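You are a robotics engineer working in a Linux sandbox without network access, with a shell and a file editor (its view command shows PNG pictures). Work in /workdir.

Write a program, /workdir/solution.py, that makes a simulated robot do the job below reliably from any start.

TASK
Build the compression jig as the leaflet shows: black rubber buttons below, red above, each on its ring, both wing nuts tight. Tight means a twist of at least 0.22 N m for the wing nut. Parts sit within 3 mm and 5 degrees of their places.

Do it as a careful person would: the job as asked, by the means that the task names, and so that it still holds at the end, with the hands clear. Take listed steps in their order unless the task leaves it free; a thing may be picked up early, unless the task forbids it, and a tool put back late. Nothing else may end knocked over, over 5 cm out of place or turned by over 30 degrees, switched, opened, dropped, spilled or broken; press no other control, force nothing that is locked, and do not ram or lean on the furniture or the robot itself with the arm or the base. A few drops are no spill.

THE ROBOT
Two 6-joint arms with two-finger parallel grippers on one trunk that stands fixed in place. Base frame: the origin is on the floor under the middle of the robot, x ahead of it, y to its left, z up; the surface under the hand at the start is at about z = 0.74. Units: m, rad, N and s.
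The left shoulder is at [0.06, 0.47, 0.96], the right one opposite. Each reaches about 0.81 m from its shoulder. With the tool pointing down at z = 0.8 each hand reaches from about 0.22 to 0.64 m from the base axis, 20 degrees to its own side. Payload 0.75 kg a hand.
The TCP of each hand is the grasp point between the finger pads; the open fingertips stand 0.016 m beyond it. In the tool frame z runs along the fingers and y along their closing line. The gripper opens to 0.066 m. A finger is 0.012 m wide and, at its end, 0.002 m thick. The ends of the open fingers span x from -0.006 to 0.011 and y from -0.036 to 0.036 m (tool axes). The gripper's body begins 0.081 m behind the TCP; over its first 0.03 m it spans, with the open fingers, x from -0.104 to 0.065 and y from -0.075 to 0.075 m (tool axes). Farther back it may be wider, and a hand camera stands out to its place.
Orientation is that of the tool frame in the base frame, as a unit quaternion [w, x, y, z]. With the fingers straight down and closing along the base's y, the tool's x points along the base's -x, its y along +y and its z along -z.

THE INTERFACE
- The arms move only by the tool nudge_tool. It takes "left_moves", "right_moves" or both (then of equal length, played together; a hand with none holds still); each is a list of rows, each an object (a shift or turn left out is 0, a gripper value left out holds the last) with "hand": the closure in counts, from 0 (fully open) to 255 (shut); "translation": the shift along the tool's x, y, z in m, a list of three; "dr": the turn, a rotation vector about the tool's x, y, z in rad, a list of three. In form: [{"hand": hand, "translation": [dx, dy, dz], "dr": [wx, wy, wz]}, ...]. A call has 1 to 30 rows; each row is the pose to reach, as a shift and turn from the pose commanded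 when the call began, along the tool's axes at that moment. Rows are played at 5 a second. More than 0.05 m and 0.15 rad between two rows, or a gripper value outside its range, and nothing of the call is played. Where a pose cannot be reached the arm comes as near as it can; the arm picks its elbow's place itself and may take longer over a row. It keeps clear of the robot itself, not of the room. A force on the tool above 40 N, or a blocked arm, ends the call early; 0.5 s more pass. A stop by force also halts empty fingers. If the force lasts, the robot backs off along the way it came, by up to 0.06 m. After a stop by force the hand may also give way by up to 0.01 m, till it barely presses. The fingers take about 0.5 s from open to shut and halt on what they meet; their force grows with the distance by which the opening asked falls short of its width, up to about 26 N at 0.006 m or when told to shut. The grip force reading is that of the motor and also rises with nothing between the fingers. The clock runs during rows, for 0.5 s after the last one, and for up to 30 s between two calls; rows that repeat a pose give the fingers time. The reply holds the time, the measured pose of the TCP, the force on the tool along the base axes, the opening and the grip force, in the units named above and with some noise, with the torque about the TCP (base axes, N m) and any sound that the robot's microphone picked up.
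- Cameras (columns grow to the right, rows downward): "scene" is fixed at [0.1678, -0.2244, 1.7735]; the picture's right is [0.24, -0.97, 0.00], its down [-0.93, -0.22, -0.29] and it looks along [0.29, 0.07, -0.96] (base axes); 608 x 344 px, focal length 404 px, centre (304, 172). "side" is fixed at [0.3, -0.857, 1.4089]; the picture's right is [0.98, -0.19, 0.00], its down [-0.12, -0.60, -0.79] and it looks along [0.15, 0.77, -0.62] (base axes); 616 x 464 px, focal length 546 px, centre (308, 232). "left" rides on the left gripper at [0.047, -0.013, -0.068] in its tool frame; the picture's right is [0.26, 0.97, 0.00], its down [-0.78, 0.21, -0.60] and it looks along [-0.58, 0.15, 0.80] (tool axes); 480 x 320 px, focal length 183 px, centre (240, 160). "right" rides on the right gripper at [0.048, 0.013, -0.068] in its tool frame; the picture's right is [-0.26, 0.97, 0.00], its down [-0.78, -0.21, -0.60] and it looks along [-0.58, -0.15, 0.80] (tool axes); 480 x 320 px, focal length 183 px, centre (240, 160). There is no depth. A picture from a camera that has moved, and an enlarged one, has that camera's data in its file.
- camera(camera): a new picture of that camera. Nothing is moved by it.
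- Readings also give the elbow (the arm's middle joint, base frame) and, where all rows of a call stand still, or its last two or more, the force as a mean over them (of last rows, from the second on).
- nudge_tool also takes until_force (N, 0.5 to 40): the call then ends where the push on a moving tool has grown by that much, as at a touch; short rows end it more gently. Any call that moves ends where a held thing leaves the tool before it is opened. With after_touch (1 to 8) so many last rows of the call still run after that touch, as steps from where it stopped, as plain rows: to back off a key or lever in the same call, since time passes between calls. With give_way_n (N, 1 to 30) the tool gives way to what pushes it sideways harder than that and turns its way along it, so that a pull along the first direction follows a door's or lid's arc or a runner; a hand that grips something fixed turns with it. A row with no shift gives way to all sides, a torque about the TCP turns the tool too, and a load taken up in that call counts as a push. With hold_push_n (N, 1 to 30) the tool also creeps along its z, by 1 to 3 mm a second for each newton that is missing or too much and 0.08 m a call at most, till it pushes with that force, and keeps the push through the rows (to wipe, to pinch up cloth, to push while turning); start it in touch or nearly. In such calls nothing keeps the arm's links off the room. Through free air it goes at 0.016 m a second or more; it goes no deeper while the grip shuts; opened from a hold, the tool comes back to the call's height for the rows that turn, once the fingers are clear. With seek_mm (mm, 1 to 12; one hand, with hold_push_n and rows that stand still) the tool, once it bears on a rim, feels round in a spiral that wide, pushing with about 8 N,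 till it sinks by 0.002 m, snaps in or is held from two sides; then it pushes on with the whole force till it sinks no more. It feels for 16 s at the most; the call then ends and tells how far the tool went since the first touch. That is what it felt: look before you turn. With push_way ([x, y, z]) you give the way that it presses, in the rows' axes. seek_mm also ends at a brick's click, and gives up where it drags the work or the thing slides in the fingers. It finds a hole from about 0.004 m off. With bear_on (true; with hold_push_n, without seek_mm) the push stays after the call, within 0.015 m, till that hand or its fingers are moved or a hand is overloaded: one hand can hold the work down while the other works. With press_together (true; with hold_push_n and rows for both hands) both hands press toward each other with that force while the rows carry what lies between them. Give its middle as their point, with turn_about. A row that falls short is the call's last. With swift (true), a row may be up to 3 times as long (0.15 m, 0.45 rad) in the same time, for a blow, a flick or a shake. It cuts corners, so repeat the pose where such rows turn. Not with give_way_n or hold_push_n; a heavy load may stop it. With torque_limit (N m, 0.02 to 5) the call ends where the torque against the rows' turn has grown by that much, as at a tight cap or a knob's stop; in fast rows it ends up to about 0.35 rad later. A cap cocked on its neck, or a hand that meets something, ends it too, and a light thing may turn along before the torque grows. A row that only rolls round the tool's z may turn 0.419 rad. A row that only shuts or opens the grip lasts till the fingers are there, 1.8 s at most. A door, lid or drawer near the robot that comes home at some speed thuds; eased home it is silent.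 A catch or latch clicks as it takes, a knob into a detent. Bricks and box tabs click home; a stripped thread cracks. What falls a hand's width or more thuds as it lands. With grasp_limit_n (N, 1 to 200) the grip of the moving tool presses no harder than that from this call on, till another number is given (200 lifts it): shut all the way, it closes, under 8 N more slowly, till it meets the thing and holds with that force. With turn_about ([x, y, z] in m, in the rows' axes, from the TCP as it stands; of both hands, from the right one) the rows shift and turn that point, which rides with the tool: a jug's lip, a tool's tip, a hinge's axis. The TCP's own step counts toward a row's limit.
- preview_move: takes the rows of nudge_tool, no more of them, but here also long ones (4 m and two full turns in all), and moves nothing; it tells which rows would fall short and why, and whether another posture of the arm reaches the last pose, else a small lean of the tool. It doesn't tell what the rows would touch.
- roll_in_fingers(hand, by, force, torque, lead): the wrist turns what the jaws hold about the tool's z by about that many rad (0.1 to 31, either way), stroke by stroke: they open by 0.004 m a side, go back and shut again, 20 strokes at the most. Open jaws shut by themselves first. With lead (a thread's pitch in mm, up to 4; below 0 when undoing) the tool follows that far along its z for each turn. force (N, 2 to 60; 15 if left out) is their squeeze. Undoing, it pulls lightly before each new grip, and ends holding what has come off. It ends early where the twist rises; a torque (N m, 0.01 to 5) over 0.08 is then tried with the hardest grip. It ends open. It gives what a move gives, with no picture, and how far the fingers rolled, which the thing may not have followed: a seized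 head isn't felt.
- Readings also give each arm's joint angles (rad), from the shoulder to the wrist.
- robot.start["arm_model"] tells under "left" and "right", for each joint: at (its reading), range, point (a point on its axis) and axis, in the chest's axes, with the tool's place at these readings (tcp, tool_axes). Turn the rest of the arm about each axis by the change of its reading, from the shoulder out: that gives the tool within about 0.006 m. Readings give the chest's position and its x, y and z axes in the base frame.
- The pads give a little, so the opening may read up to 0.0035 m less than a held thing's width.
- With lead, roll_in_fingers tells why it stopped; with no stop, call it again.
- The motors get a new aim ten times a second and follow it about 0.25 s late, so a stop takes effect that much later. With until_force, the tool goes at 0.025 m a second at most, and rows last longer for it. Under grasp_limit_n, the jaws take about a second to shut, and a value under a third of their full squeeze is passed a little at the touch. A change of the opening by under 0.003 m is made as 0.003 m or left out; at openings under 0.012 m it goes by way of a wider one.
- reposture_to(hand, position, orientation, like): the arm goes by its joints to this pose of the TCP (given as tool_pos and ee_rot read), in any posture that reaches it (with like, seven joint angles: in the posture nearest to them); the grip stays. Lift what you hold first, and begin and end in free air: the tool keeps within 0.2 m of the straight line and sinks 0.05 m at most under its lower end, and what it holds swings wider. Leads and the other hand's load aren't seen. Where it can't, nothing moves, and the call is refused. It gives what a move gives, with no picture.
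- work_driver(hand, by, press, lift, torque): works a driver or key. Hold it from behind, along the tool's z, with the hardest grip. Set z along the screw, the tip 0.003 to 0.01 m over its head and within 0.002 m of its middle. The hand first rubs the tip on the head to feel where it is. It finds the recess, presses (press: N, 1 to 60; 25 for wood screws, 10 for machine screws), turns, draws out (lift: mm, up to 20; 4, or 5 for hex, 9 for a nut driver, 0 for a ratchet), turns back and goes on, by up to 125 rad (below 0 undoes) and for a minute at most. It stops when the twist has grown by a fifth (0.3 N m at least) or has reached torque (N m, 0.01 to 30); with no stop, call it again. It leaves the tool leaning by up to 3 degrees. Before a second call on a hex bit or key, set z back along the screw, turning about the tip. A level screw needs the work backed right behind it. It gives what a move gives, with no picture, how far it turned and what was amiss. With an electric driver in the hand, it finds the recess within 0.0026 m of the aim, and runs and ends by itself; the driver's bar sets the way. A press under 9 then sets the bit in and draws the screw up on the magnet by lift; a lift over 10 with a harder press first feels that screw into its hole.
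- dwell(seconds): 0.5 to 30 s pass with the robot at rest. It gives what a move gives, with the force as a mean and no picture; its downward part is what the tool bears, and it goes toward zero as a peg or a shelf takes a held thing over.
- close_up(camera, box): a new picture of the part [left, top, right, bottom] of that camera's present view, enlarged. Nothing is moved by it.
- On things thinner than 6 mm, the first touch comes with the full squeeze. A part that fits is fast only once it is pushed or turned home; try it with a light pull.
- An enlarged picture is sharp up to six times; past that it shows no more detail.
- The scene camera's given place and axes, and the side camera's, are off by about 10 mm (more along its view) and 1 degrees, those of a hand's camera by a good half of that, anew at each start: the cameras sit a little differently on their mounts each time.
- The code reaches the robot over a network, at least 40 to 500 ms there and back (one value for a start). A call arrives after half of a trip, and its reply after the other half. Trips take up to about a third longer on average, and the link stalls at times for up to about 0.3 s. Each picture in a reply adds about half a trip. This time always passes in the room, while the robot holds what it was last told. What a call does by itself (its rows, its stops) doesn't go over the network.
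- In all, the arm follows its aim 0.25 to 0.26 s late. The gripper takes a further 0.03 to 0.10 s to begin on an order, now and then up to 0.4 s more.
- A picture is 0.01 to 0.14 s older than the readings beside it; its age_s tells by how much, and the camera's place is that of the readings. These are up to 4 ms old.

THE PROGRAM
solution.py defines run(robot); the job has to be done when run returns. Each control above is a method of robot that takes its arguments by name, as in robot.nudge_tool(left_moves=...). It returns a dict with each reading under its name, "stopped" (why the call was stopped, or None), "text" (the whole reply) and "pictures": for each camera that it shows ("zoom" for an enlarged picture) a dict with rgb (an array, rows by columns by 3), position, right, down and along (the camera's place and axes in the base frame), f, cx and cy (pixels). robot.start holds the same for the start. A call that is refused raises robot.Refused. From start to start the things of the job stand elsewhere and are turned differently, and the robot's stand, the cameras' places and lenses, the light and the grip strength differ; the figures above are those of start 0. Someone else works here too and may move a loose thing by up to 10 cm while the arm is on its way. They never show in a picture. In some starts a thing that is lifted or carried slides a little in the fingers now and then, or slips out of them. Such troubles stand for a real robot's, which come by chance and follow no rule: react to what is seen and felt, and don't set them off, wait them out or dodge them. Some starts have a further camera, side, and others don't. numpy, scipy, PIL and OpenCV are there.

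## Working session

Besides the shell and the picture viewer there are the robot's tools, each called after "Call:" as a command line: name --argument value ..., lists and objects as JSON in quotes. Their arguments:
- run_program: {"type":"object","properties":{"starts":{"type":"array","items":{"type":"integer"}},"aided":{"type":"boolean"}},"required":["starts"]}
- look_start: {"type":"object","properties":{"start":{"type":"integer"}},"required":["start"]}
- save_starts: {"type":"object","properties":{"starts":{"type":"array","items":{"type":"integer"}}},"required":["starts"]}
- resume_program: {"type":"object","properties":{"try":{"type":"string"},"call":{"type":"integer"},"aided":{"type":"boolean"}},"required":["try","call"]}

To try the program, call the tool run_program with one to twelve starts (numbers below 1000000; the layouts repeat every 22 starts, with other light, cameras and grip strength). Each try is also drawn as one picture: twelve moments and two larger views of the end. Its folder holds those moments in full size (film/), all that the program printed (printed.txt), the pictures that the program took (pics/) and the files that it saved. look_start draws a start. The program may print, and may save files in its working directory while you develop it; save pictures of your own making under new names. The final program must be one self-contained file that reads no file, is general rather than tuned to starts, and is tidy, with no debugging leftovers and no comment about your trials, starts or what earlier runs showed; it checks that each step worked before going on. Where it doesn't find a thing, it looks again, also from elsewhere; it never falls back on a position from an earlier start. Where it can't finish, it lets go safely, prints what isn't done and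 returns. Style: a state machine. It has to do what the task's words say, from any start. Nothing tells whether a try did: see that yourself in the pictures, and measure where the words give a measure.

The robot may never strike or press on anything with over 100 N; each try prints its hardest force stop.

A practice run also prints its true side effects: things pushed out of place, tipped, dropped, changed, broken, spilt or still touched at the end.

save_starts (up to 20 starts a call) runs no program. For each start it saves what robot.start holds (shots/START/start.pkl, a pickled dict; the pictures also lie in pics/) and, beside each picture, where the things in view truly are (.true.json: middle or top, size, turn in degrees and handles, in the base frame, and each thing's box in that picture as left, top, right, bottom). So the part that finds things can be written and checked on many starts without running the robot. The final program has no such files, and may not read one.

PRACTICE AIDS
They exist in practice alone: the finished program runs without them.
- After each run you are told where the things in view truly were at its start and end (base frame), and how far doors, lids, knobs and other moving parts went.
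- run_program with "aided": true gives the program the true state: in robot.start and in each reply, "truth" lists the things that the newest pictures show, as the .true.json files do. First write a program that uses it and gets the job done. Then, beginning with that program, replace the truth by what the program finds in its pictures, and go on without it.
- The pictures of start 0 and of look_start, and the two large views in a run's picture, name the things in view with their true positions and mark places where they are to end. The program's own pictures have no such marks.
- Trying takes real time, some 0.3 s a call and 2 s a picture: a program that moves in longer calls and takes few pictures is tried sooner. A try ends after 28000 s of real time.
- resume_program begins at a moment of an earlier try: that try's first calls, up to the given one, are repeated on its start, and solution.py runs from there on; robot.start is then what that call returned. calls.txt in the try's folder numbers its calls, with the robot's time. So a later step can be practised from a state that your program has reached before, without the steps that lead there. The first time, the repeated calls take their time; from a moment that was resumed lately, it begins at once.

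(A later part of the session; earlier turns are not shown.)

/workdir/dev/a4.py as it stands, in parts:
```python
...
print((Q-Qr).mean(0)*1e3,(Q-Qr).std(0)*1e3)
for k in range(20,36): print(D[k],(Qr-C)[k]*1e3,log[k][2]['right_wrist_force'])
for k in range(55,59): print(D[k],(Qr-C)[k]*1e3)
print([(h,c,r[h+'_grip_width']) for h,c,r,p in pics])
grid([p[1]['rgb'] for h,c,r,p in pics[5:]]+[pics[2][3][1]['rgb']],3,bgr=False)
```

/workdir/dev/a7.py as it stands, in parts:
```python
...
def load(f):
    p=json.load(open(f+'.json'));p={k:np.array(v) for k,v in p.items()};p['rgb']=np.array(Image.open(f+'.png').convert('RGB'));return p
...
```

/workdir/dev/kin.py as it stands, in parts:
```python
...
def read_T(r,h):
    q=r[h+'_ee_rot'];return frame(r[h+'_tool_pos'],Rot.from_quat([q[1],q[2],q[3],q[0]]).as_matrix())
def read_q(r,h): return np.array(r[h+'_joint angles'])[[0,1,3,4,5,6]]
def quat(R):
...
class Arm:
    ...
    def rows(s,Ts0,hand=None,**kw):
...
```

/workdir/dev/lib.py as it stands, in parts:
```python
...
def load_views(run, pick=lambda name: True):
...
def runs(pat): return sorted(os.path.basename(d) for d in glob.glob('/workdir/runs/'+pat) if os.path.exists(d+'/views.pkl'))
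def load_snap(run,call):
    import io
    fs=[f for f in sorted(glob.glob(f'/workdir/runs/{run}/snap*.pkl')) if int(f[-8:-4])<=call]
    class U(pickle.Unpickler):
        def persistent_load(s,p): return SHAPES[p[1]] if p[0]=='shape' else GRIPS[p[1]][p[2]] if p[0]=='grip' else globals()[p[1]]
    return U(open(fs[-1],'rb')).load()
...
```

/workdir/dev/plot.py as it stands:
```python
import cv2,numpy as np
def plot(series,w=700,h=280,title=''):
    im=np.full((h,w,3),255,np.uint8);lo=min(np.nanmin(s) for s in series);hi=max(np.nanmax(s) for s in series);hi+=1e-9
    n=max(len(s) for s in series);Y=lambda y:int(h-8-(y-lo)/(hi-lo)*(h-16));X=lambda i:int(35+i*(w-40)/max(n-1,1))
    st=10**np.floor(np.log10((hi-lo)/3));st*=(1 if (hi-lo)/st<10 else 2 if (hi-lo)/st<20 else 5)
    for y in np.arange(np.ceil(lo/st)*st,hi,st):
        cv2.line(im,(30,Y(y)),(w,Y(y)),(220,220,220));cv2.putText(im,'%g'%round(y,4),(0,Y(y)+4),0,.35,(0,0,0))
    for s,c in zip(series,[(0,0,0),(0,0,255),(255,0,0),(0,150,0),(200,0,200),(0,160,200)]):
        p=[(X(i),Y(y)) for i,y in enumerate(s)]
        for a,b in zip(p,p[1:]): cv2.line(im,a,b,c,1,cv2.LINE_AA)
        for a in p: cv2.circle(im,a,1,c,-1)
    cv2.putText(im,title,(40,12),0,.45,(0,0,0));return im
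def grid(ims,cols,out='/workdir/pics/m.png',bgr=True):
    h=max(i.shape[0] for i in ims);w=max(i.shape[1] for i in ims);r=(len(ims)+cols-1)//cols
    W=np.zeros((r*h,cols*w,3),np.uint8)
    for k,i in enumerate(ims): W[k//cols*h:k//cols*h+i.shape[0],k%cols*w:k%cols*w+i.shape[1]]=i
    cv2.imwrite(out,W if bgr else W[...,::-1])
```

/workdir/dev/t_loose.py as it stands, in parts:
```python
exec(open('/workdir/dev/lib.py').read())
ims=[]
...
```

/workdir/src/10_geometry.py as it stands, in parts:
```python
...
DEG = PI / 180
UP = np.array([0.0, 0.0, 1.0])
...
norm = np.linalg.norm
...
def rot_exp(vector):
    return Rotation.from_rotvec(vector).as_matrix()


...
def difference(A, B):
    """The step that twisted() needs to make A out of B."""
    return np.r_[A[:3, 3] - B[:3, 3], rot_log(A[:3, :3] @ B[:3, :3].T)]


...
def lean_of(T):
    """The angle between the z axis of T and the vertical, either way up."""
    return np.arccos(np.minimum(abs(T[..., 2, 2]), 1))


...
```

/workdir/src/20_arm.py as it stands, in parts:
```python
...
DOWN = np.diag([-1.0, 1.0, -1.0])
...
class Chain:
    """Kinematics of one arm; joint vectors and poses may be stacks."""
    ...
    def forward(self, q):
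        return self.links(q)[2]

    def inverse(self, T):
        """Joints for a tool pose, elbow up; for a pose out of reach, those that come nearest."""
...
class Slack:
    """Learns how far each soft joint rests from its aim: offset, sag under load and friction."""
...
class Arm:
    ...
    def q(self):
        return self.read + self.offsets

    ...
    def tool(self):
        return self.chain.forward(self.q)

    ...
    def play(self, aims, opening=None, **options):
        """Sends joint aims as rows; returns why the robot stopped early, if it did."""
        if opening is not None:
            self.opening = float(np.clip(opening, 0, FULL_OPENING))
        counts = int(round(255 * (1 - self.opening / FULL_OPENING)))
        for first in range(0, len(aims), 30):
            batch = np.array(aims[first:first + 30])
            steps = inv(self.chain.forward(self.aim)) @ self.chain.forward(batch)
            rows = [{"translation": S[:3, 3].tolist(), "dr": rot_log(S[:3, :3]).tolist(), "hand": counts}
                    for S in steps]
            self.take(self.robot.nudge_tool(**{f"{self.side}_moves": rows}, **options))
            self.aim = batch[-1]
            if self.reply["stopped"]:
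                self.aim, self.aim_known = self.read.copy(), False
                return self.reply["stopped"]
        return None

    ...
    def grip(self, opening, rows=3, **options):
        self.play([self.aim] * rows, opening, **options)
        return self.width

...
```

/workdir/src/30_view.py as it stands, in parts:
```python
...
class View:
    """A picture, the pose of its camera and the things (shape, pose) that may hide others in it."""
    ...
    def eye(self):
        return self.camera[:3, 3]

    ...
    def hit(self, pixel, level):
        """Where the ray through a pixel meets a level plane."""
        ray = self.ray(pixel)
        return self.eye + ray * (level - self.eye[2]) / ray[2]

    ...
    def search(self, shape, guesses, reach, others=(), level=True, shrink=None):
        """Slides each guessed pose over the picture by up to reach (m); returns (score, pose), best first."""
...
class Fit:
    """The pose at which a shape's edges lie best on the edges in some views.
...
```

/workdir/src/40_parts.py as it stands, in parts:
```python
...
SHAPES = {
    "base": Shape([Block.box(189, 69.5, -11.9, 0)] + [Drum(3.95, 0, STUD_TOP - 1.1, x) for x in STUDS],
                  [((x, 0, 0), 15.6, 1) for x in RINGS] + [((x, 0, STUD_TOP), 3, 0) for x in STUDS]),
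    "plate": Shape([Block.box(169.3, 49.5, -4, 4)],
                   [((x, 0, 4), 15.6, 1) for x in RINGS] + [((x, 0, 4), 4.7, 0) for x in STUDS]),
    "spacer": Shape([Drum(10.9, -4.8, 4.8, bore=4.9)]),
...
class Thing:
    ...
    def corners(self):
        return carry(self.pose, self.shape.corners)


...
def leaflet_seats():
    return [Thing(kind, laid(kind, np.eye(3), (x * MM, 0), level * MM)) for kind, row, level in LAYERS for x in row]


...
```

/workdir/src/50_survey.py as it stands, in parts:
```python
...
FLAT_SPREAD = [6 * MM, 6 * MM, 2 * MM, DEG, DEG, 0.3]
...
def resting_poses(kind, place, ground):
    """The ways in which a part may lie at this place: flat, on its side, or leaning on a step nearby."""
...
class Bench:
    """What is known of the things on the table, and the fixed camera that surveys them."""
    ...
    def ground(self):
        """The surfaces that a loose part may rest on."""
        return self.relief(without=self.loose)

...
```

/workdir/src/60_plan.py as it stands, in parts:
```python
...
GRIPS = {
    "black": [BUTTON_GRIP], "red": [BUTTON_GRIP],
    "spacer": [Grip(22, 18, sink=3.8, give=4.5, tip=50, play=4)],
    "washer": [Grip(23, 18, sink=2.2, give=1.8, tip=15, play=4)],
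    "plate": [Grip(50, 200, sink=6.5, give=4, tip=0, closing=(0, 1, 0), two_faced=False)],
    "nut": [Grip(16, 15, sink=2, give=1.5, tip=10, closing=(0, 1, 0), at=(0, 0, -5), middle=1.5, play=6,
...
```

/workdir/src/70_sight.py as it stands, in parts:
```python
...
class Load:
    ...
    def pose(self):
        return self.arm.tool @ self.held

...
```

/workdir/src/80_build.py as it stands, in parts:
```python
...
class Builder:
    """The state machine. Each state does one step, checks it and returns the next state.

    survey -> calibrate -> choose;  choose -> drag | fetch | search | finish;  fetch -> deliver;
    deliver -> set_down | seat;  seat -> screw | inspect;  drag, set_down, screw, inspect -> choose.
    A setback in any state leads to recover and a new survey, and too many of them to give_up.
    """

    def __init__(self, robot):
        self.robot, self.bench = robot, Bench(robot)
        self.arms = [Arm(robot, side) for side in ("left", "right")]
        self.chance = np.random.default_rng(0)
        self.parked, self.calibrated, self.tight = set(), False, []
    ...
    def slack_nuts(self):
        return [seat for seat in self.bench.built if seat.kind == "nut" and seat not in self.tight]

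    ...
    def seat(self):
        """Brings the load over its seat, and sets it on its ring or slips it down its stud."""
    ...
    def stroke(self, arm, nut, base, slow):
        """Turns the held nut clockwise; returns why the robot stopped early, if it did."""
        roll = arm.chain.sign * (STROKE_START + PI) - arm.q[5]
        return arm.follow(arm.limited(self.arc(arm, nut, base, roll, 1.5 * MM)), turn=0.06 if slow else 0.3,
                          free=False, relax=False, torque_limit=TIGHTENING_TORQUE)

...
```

```bash
cd /workdir; tail -12 runs/020_start5/trace.txt | cut -c1-200; cat > dev/mock.py <<'E'
"""Runs the state machine from a snapshot on an ideal robot with blind, trusting vision: finds Python errors and planning dead ends."""
exec(open('/workdir/dev/lib.py').read())
import time,traceback
class Mock:
    class Refused(Exception): pass
    def __init__(s,b): s.b=b; s.t=0; s.q={a.side:a.read.copy() for a in b.arms}; s.cmd={a.side:a.chain.forward(a.read) for a in b.arms}; s.w={'left':.066,'right':.066}; s.turned=0; s.calls=0
    def reply(s,stopped=None):
        r=dict(stopped=stopped,time=s.t,text=''); s.calls+=1
        for a in s.b.arms:
            h=a.side; q=s.q[h]; T=a.chain.forward(q); x,y,z,w=Rotation.from_matrix(T[:3,:3]).as_quat()
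            r.update({h+'_tool_pos':T[:3,3],h+'_ee_rot':[w,x,y,z],h+'_joint angles':np.insert(q,2,0),h+'_grip_width':s.w[h],h+'_wrist_torque':[0,0,.45*bool(stopped)],h+'_wrist_force':[0,0,0]})
        return r
    def nudge_tool(s,left_moves=None,right_moves=None,**k):
        h='left' if left_moves else 'right'; rows=left_moves or right_moves; c=Chain(h); assert len(rows)<=30; prev=np.eye(4); lim=3 if k.get('swift') else 1
        for r in rows:
            S=pose(r['translation'],rot_exp(r['dr'])); d=difference(S,prev); assert norm(d[:3])<=.05*lim and norm(d[3:])<=.15*lim,d; prev=S
        s.cmd[h]=s.cmd[h]@S; s.q[h]=c.inverse(s.cmd[h]); s.t+=.2*len(rows)+.8
        w=.066*(1-rows[-1]['hand']/255); s.w[h]=w if w>.001 else s.width
        if 'torque_limit' in k and s.seat.corners[:,2].min()<.0462: return s.reply('the torque grew')
        if 'torque_limit' in k: s.seat.pose[2,3]-=.0005
        return s.reply()
    def reposture_to(s,hand,position,orientation,like):
        w,x,y,z=orientation; s.cmd[hand]=pose(position,Rotation.from_quat([x,y,z,w]).as_matrix()); s.q[hand]=Chain(hand).inverse(s.cmd[hand]); return s.reply()
    def close_up(s,camera,box): return dict(pictures=dict(zoom=PIC))
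    def camera(s,camera): return dict(pictures={camera:PIC})
    def dwell(s,seconds): return s.reply()
PIC=dict(rgb=np.zeros((320,480,3),np.uint8),f=183.,cx=240,cy=160)
def _fit(s,sights,start,*a,**k): s.pose,s.support,s.count,s.information=start,1.,99,np.eye(6)*1e7
Fit.__init__=_fit; View.search=lambda *a,**k:[]; Slack.learn=lambda *a:None; Slack.lag=lambda *a:np.zeros(6)
Builder.sight_loose=lambda *a:None; Bench.survey=lambda *a:None
log=[]
def hook(name,f):
    g=getattr(Builder,name)
    def h(b,*a,**k): f(b,*a,**k); return g(b,*a,**k)
    h.__name__=name; setattr(Builder,name,h)
hook('take',lambda b,arm,grip,tool,t,*a:(setattr(b.robot,'width',grip.width-.001),log.append('%s:%s%d%+d'%(t.kind[:2],arm.side[0].upper(),GRIPS[t.kind].index(grip),round(np.arcsin(tool[2,0])/DEG)))))
hook('drag',lambda b:(setattr(b.robot,'width',.008),log.append('DRAG')))
hook('screw',lambda b:(setattr(b.robot,'width',.0152),setattr(b.robot,'seat',b.slack_nuts()[0]),log.append('SCREW')))
hook('set_down',lambda b:log.append('~'))
def _rec(b):
    if b.setbacks>3: raise KeyboardInterrupt
hook('recover',_rec)
for spec in sys.argv[1:]:
    log.clear(); t0=time.time()
    if spec.isdigit():
        b=Builder.__new__(Builder); old=load_snap(runs('*')[-1],9999); b.__dict__.update(old.__dict__); b.bench=pickle.load(open(f'/workdir/dev/bench{spec}.pkl','rb')); b.bench.seats=leaflet_seats(); b.load=None; b.parked=set()
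        for t in b.bench.loose+[b.bench.base]: t.shape=SHAPES[t.kind]
        for a in b.arms: a.offsets=np.zeros(6); a.read=a.chain.inverse(pose([.3,-.3*a.chain.sign,.95],DOWN))
    else: run,call=spec.split(':'); b=load_snap(run,int(call))
    fresh=Builder.__new__(Builder); m=Mock(b); m.start=m.reply(); Builder.__init__(fresh,m)
    for a,o in zip(fresh.arms,b.arms): a.offsets=o.offsets; a.aim_known=True
    fresh.bench=b.bench; fresh.calibrated=True; m.b=fresh
    try: fresh.run()
    except KeyboardInterrupt: print('GAVE UP')
    print(spec,'%.0fs cpu, %.0fs sim, %d calls'%(time.time()-t0,m.t,m.calls),' '.join(log),flush=True)
E
cat > dev/c2.py <<'E'
exec(open('/workdir/dev/lib.py').read())
run,call='019_start5',185
r=[r for r in load_views(run,lambda n:n.startswith('loose')) if r.call==call][0]
b=load_snap(run,r.call); centre=r.view.hit(r.view.size/2,r.T[2,3]); print(centre-r.T[:3,3])
for s,T in r.view.search(SHAPES[r.kind],resting_poses(r.kind,centre,b.bench.ground()),.012,r.others)[:8]:
    F=Fit([(r.view,SHAPES[r.kind],r.others)],T,FLAT_SPREAD,reaches=(10,6,4,3,2)); print(round(s,2),(T[:3,3]-r.T[:3,3])*1e3,round(lean_of(T)/DEG),round(F.trust,2),(F.pose[:3,3]-r.T[:3,3])*1e3)
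E
python dev/c2.py
```

```text
    self.travel(arm, self.lookout(arm, shifted(self.planned, UP * (clear + 22 * MM))))
                     ~~~~~~~~~~~~^^^^^^^^^^^^^^^^^^^^^^^^^^^^^^^^^^^^^^^^^^^^^^^^^^^^
  File "solution.py", line 1718, in lookout
    base, view = self.bench.base, View(arm.wide, pose())
                                  ~~~~^^^^^^^^^^^^^^^^^^
  File "solution.py", line 549, in __init__
    self.log = cv2.GaussianBlur(np.log(self.rgb.astype(np.float32) + 25), (0, 0), 0.7)
               ~~~~~~~~~~~~~~~~^^^^^^^^^^^^^^^^^^^^^^^^^^^^^^^^^^^^^^^^^^^^^^^^^^^^^^^
cv2.error: OpenCV(4.12.0) /io/opencv/modules/core/src/matrix.cpp:1097: error: (-215:Assertion failed) dims <= 2 && step[0] > 0 in function 'locateROI'


 174 #84 END cpu 12
[0.01 0.   0.  ]
0.39 [-2.6  -1.29  0.73] 0 0.38 [-2.49 -0.94  1.72]
0.31 [-1.23 -0.63  9.13] 90 0.54 [4.74 1.76 3.49]
0.29 [-4.47 -1.81  9.13] 90 0.2 [-0.72 -1.13  4.05]
0.28 [-0.01  1.42  9.13] 90 0.54 [4.81 1.75 3.42]
0.28 [-4.47 -1.81  9.13] 90 0.14 [-3.32 -1.47  6.16]
0.28 [-4.47 -1.81  9.13] 90 0.17 [-2.79 -1.88  6.2 ]
0.25 [-4.54 -1.41  9.13] 90 0.16 [-5.46 -1.47  9.97]
0.23 [-3.16 -9.35  9.13] 90 0.23 [-1.62 -8.55  5.05]
```

```bash
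cd /workdir; ls; wc -l src/*.py dev/*.py; cat dev/trace.py
```

```text
build.sh
dev
mont.py
pics
runs
shots
solution.py
src
start0
tool_starts.py
tool_truth.py
   104 src/10_geometry.py
   307 src/20_arm.py
   272 src/30_view.py
    90 src/40_parts.py
   279 src/50_survey.py
   359 src/60_plan.py
   214 src/70_sight.py
   436 src/80_build.py
    32 dev/a1.py
    33 dev/a2.py
     9 dev/a3.py
    13 dev/a4.py
    20 dev/a5.py
    44 dev/a6.py
    35 dev/a7.py
     6 dev/b1.py
    28 dev/b2.py
    37 dev/b3.py
    12 dev/c1.py
     6 dev/c2.py
    33 dev/e1.py
    33 dev/e2.py
    71 dev/fit0.py
    76 dev/kin.py
    39 dev/lib.py
    55 dev/mock.py
    17 dev/plot.py
     4 dev/sub.py
    12 dev/t_loose.py
    34 dev/t_plan.py
    27 dev/t_survey.py
    13 dev/t_why.py
   143 dev/trace.py
    17 dev/v1.py
     9 dev/v2.py
     9 dev/v3.py
    25 dev/v4.py
    18 dev/v5.py
    29 dev/v6.py
    34 dev/v7.py
    15 dev/v8.py
    31 dev/x1.py
    62 dev/x2.py
    32 dev/x3.py
    39 dev/x4.py
    28 dev/x5.py
    11 dev/x6.py
    21 dev/x_common.py
    24 dev/x_nut.py
  3297 total


# ================= dev trace =================
import pickle, time, traceback
np.set_printoptions(precision=1, suppress=True, linewidth=200)
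KIND = dict(brass='spacer', thick='washer', red='red', black='black', wing='nut', pressure='plate', compression='base')
G = dict(t=0.0, calls=0, truth=[], n=0, builder=None)
class Tap:
    def __init__(s, r): s.r = r; s.Refused = r.Refused; s.start = r.start
    def __getattr__(s, name):
        f = getattr(s.r, name)
        def g(**k):
            out = f(**k); G['calls'] += 1; G['t'] = out.get('time', G['t'])
            for h in ('left', 'right'):
                if h + '_moves' in k or k.get('hand') == h:
                    r = lambda n, m=1, d=2: (np.array(out[h + '_' + n]) * m).round(d).tolist()
                    print(G['calls'], '%.1f' % G['t'], h[0], len(k.get(h + '_moves', [])), 'p', r('tool_pos', 1e3, 1), 'F', r('wrist_force'), 'T', r('wrist_torque'), 'w', r('grip_width', 1e3), 'q', r('joint angles', 1, 3), (out['stopped'] or '')[:90], file=FULL, flush=True)
            if out.get('pictures'): G['truth'] = out.get('truth') or []
            if out.get('stopped'): say('  STOP', name, out['stopped'])
            if 'sound' in out.get('text', '').lower() or 'thud' in out.get('text', ''): say('  SOUND', [l for l in out['text'].split('\n') if 'ound' in l or 'thud' in l])
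            if 'short' in out.get('text', ''): say('  SHORT', [l[:200] for l in out['text'].split('\n') if 'short' in l])
            return out
        return g
LOG, FULL = open('trace.txt', 'a'), open('full.txt', 'a')
def say(*a): print('%4.0f #%d' % (G['t'], G['calls']), *a, file=LOG, flush=True)
def err(kind, T):
    c = [t for t in G['truth'] if KIND.get(t['name'].split()[0]) == kind]
    if not c: return ''
    t = min(c, key=lambda t: norm(T[:3, 3] - t['centre'])); e = (T[:3, 3] - t['centre']) * 1e3
    if kind == 'base': return 'err%s yaw%.1f' % (e[:2], wrap(yaw_of(T) / DEG - t['yaw'], 90))
    return 'err%s tilt%.0f/%.0f' % (e, lean_of(T) / DEG, min(t['tilt'], 180 - t['tilt'])) if norm(e) < 40 else 'notruth'
def shot(name, v, items, others=()):
    im = v.rgb.copy(); G['n'] += 1
    for (shape, T), c in zip(items, [(255, 0, 0), (0, 200, 0), (0, 0, 255)] * 9):
        for u in v.outline(shape, T, others, gap=6)[1]: im[int(u[1] + .5):int(u[1] + 2.5), int(u[0] + .5):int(u[0] + 2.5)] = c
    cv2.imwrite('s%04d_%s.jpg' % (G['calls'], name), im[..., ::-1])
    VIEWS.append((G['calls'], name, v.camera, v.f, v.centre, [(T) for _, T in items], G['truth'], [(name_of(s), T) for s, T in others], v.blockers[0][1], LAST['width'], LAST.get('base')))
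VIEWS = []
def name_of(shape): return ([k for k, s in SHAPES.items() if s is shape] + ['x'])[0]
def wrapf(owner, name, after=None, before=None):
    f = owner[name] if isinstance(owner, dict) else getattr(owner, name)
    def g(*a, **k):
        if before: before(*a, **k)
        out = f(*a, **k)
        if after: after(out, *a, **k)
        return out
    g.__name__ = name
    owner.__setitem__(name, g) if isinstance(owner, dict) else setattr(owner, name, g)
LAST = {}
def _look(v, arm, *a, **k): LAST['width'] = arm.width; LAST['view'] = v; LAST['fits'] = []
wrapf(Arm, 'look', _look)
def _fit(out, self, sights, *a, **k): self.others = sights[0][2]; LAST.setdefault('fits', []).append(self)
wrapf(Fit, '__init__', _fit)
def best(T=None):
    F = [f for f in LAST['fits'] if T is None or np.allclose(f.pose, T)] or LAST['fits']
    return max(F, key=lambda f: f.trust) if F else None
def seen(tag, kind, T=None, extra=''):
    f = best(T)
    if f is None: say('  ', tag, kind, 'NO FIT'); shot(tag + '_' + kind, LAST['view'], []); return
    shot(tag + '_' + kind, LAST['view'], [(SHAPES[kind], f.pose)], f.others)
    say('  ', tag, kind, 'trust%.2f' % f.trust, extra or '%s %s' % (f.pose[:3, 3] * 1e3, err(kind, f.pose)))
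def guarded(owner, name, report):
    f = getattr(owner, name)
    def g(*a, **k):
        try: out = f(*a, **k)
        except Setback: report(None, *a, **k); raise
        report(out, *a, **k); return out
    setattr(owner, name, g)
guarded(Builder, 'sight_base', lambda o, b, arm, *a: seen('base', 'base', o) or o is None or LAST.__setitem__('base', o))
guarded(Builder, 'sight_loose', lambda o, b, arm, t: seen('loose', t.kind, t.pose))
guarded(Builder, 'sight_seated', lambda o, b, arm, base, s: seen('seated', s.kind, None, o and 'off%s %s' % ((carry(inv(base), o.place) - s.place) * 1e3, err(s.kind, o.pose))))
guarded(Builder, 'sight_nut', lambda o, b, arm, base, s: seen('nut', 'nut', None, o is not None and 'foot %.1f inbase%s yaw%.0f %s' % (s.corners[:, 2].min() * 1e3, carry(inv(base), o[:3, 3]) * 1e3, yaw_of(s.pose) / DEG, err('nut', o))))
wrapf(Builder, 'stroke', lambda o, b, arm, *a, **k: say('   stroke', k, 'Tz', arm.reading('wrist_torque')[2], 'F', arm.reading('wrist_force'), 'q6 %.2f lag %.3f' % (arm.q[5], arm.aim[5] - arm.read[5]), 'w%.1f' % (arm.width * 1e3)))
def _held(o, l, *a):
    if o is None: return say('   held: width', l.arm.width * 1e3)
    seen('held', l.kind, None, 'H%s pitch%.0f w%.1f %s%s' % (l.held[:3, 3] * 1e3, l.grip.angle(l.held) / DEG, l.arm.width * 1e3, err(l.kind, l.pose),
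         ' inbase%s' % (carry(inv(LAST['base']), carry(l.arm.tool, l.foot)) * 1e3) if 'base' in LAST and norm(l.pose[:3, 3] - LAST['base'][:3, 3]) < .12 else ''))
guarded(Load, 'sight', _held)
wrapf(Calibration, 'add_view', lambda o, c, arm: seen('cal', 'base', None, '%s off%s mount%s res%.1f %s' % (arm.side, arm.offsets * 1e3, difference(arm.mount, NOMINAL_MOUNT[arm.side])[:3] * 1e3, abs(c.misses(c.solution)[27:]).max() if c.sightings else -1, err('base', c.base))))
def _take(b, arm, grip, tool, t): say('   take', t.kind, arm.side, 'grip', GRIPS[t.kind].index(grip), 'lean%.0f' % (np.arcsin(tool[2, 0]) / DEG), 'q', arm.chain.inverse(tool)); LAST['tool'] = tool
wrapf(Builder, 'take', before=_take)
wrapf(Arm, 'shut', lambda o, arm, f: say('   shut w%.1f' % (o * 1e3), 'miss', arm.miss(LAST['tool'], FINGERTIP)[:3] * 1e3 if 'tool' in LAST else ''))
def _settle(o, arm, goal, point=FINGERTIP, **k): say('   settled', arm.miss(goal, point) * [1e3, 1e3, 1e3, 57, 57, 57])
wrapf(Arm, 'settle', _settle)
_follow = Arm.follow
MOVES = []
def _fol(arm, waypoints, **k):
    start, aim0, st = arm.read.copy(), arm.aim.copy(), arm.slack.state.copy(); out = _follow(arm, waypoints, **k)
    MOVES.append(dict(call=G['calls'], side=arm.side, start=start, aim0=aim0, goal=np.array(waypoints)[-1] - arm.offsets, read=arm.read.copy(), aim=arm.aim.copy(), k=k, slack=st, payload=arm.payload, known=arm.aim_known, n=len(waypoints), offsets=arm.offsets.copy()))
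    return out
Arm.follow = _fol
def _survey(o, b, *a):
    say('   survey', len(b.loose), [(t.kind, (t.place * 1e3).round().tolist(), e) for t in b.loose for e in [round(lean_of(t.pose) / DEG)] if e > 5 or t.place[2] < .755 or len(b.loose) < 6], 'base', state_of(b.base.pose) * [1e3, 1e3, 57.3])
wrapf(Bench, 'survey', _survey)
def snapshot(b):
    keep = [(o, o.robot) for o in [b, b.bench] + b.arms]
    for o, _ in keep: o.robot = None
    try:
        import io
        class P(pickle.Pickler):
            def persistent_id(s, o):
                if isinstance(o, Shape) and name_of(o) != 'x': return ('shape', name_of(o))
                if isinstance(o, Grip):
                    for k, gs in GRIPS.items():
                        if o in gs: return ('grip', k, gs.index(o))
                if isinstance(o, type) and o.__name__ in globals() and globals()[o.__name__] is o and o.__module__ == Builder.__module__: return ('class', o.__name__)
        f = io.BytesIO(); route = b.route; b.route = None; wides = [a.wide for a in b.arms]; replies = [a.reply for a in b.arms]
        for a in b.arms: a.wide = {k: (v if k != 'rgb' else np.zeros((320, 480, 0))) for k, v in a.wide.items()}; a.reply = {k: v for k, v in a.reply.items() if k != 'pictures'}
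        P(f).dump(b); b.route = route
        open('snap%04d.pkl' % G['calls'], 'wb').write(f.getvalue())
    except Exception as e: say('nosnap', repr(e))
    for o, r in keep: o.robot = r
def restore(data):
    import io
    class U(pickle.Unpickler):
        def persistent_load(s, p): return SHAPES[p[1]] if p[0] == 'shape' else GRIPS[p[1]][p[2]] if p[0] == 'grip' else globals()[p[1]]
    return U(io.BytesIO(data)).load()
def _state(name):
    def before(b):
        say(name.upper(), *([b.bench.open_seats()[0].kind] if name == 'choose' and b.bench.open_seats() else []))
        if name == 'choose': snapshot(b)
        if name == 'drag': say('   ', b.pull[0].side, 'shift', b.pull[3] * 1e3, 'from', state_of(b.bench.base.pose) * [1e3, 1e3, 57.3]); LAST['tool'] = b.pull[1]
        if name in ('seat', 'set_down'): say('    lean%.0f' % (np.arcsin(b.planned[2, 0]) / DEG), 'q', b.load.arm.chain.inverse(b.planned))
        if name == 'recover' and b.setbacks > OPTS.get('setbacks', 99): raise KeyboardInterrupt
        if name == 'choose' and len(b.bench.built) >= OPTS.get('built', 99): raise KeyboardInterrupt
    wrapf(Builder, name, before=before)
for _n in 'survey calibrate choose drag fetch set_down seat inspect screw search recover finish give_up'.split(): _state(_n)
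_init = Setback.__init__
Setback.__init__ = lambda s, m: (_init(s, m), say('!! SETBACK', m))[0]
OPTS = {}
def run(robot):
    tap = Tap(robot); t0 = time.process_time()
    try:
        if 'snap' in OPTS:
            import base64, zlib
            b = restore(zlib.decompress(base64.b64decode(OPTS['snap']))); G['calls'] = OPTS['call']
            for o in [b, b.bench] + b.arms: o.robot = tap
            b.survey = lambda first=[1]: (b.__dict__.pop('survey'), b.choose)[1]
        else: b = Builder(tap)
        b.run()
    except KeyboardInterrupt: say('STOPPED BY OPTS')
    except Exception: say(traceback.format_exc()); print('CRASH')
    say('END cpu %.0f' % (time.process_time() - t0)); pickle.dump(VIEWS, open('views.pkl', 'wb')); pickle.dump(MOVES, open('moves.pkl', 'wb'))
```

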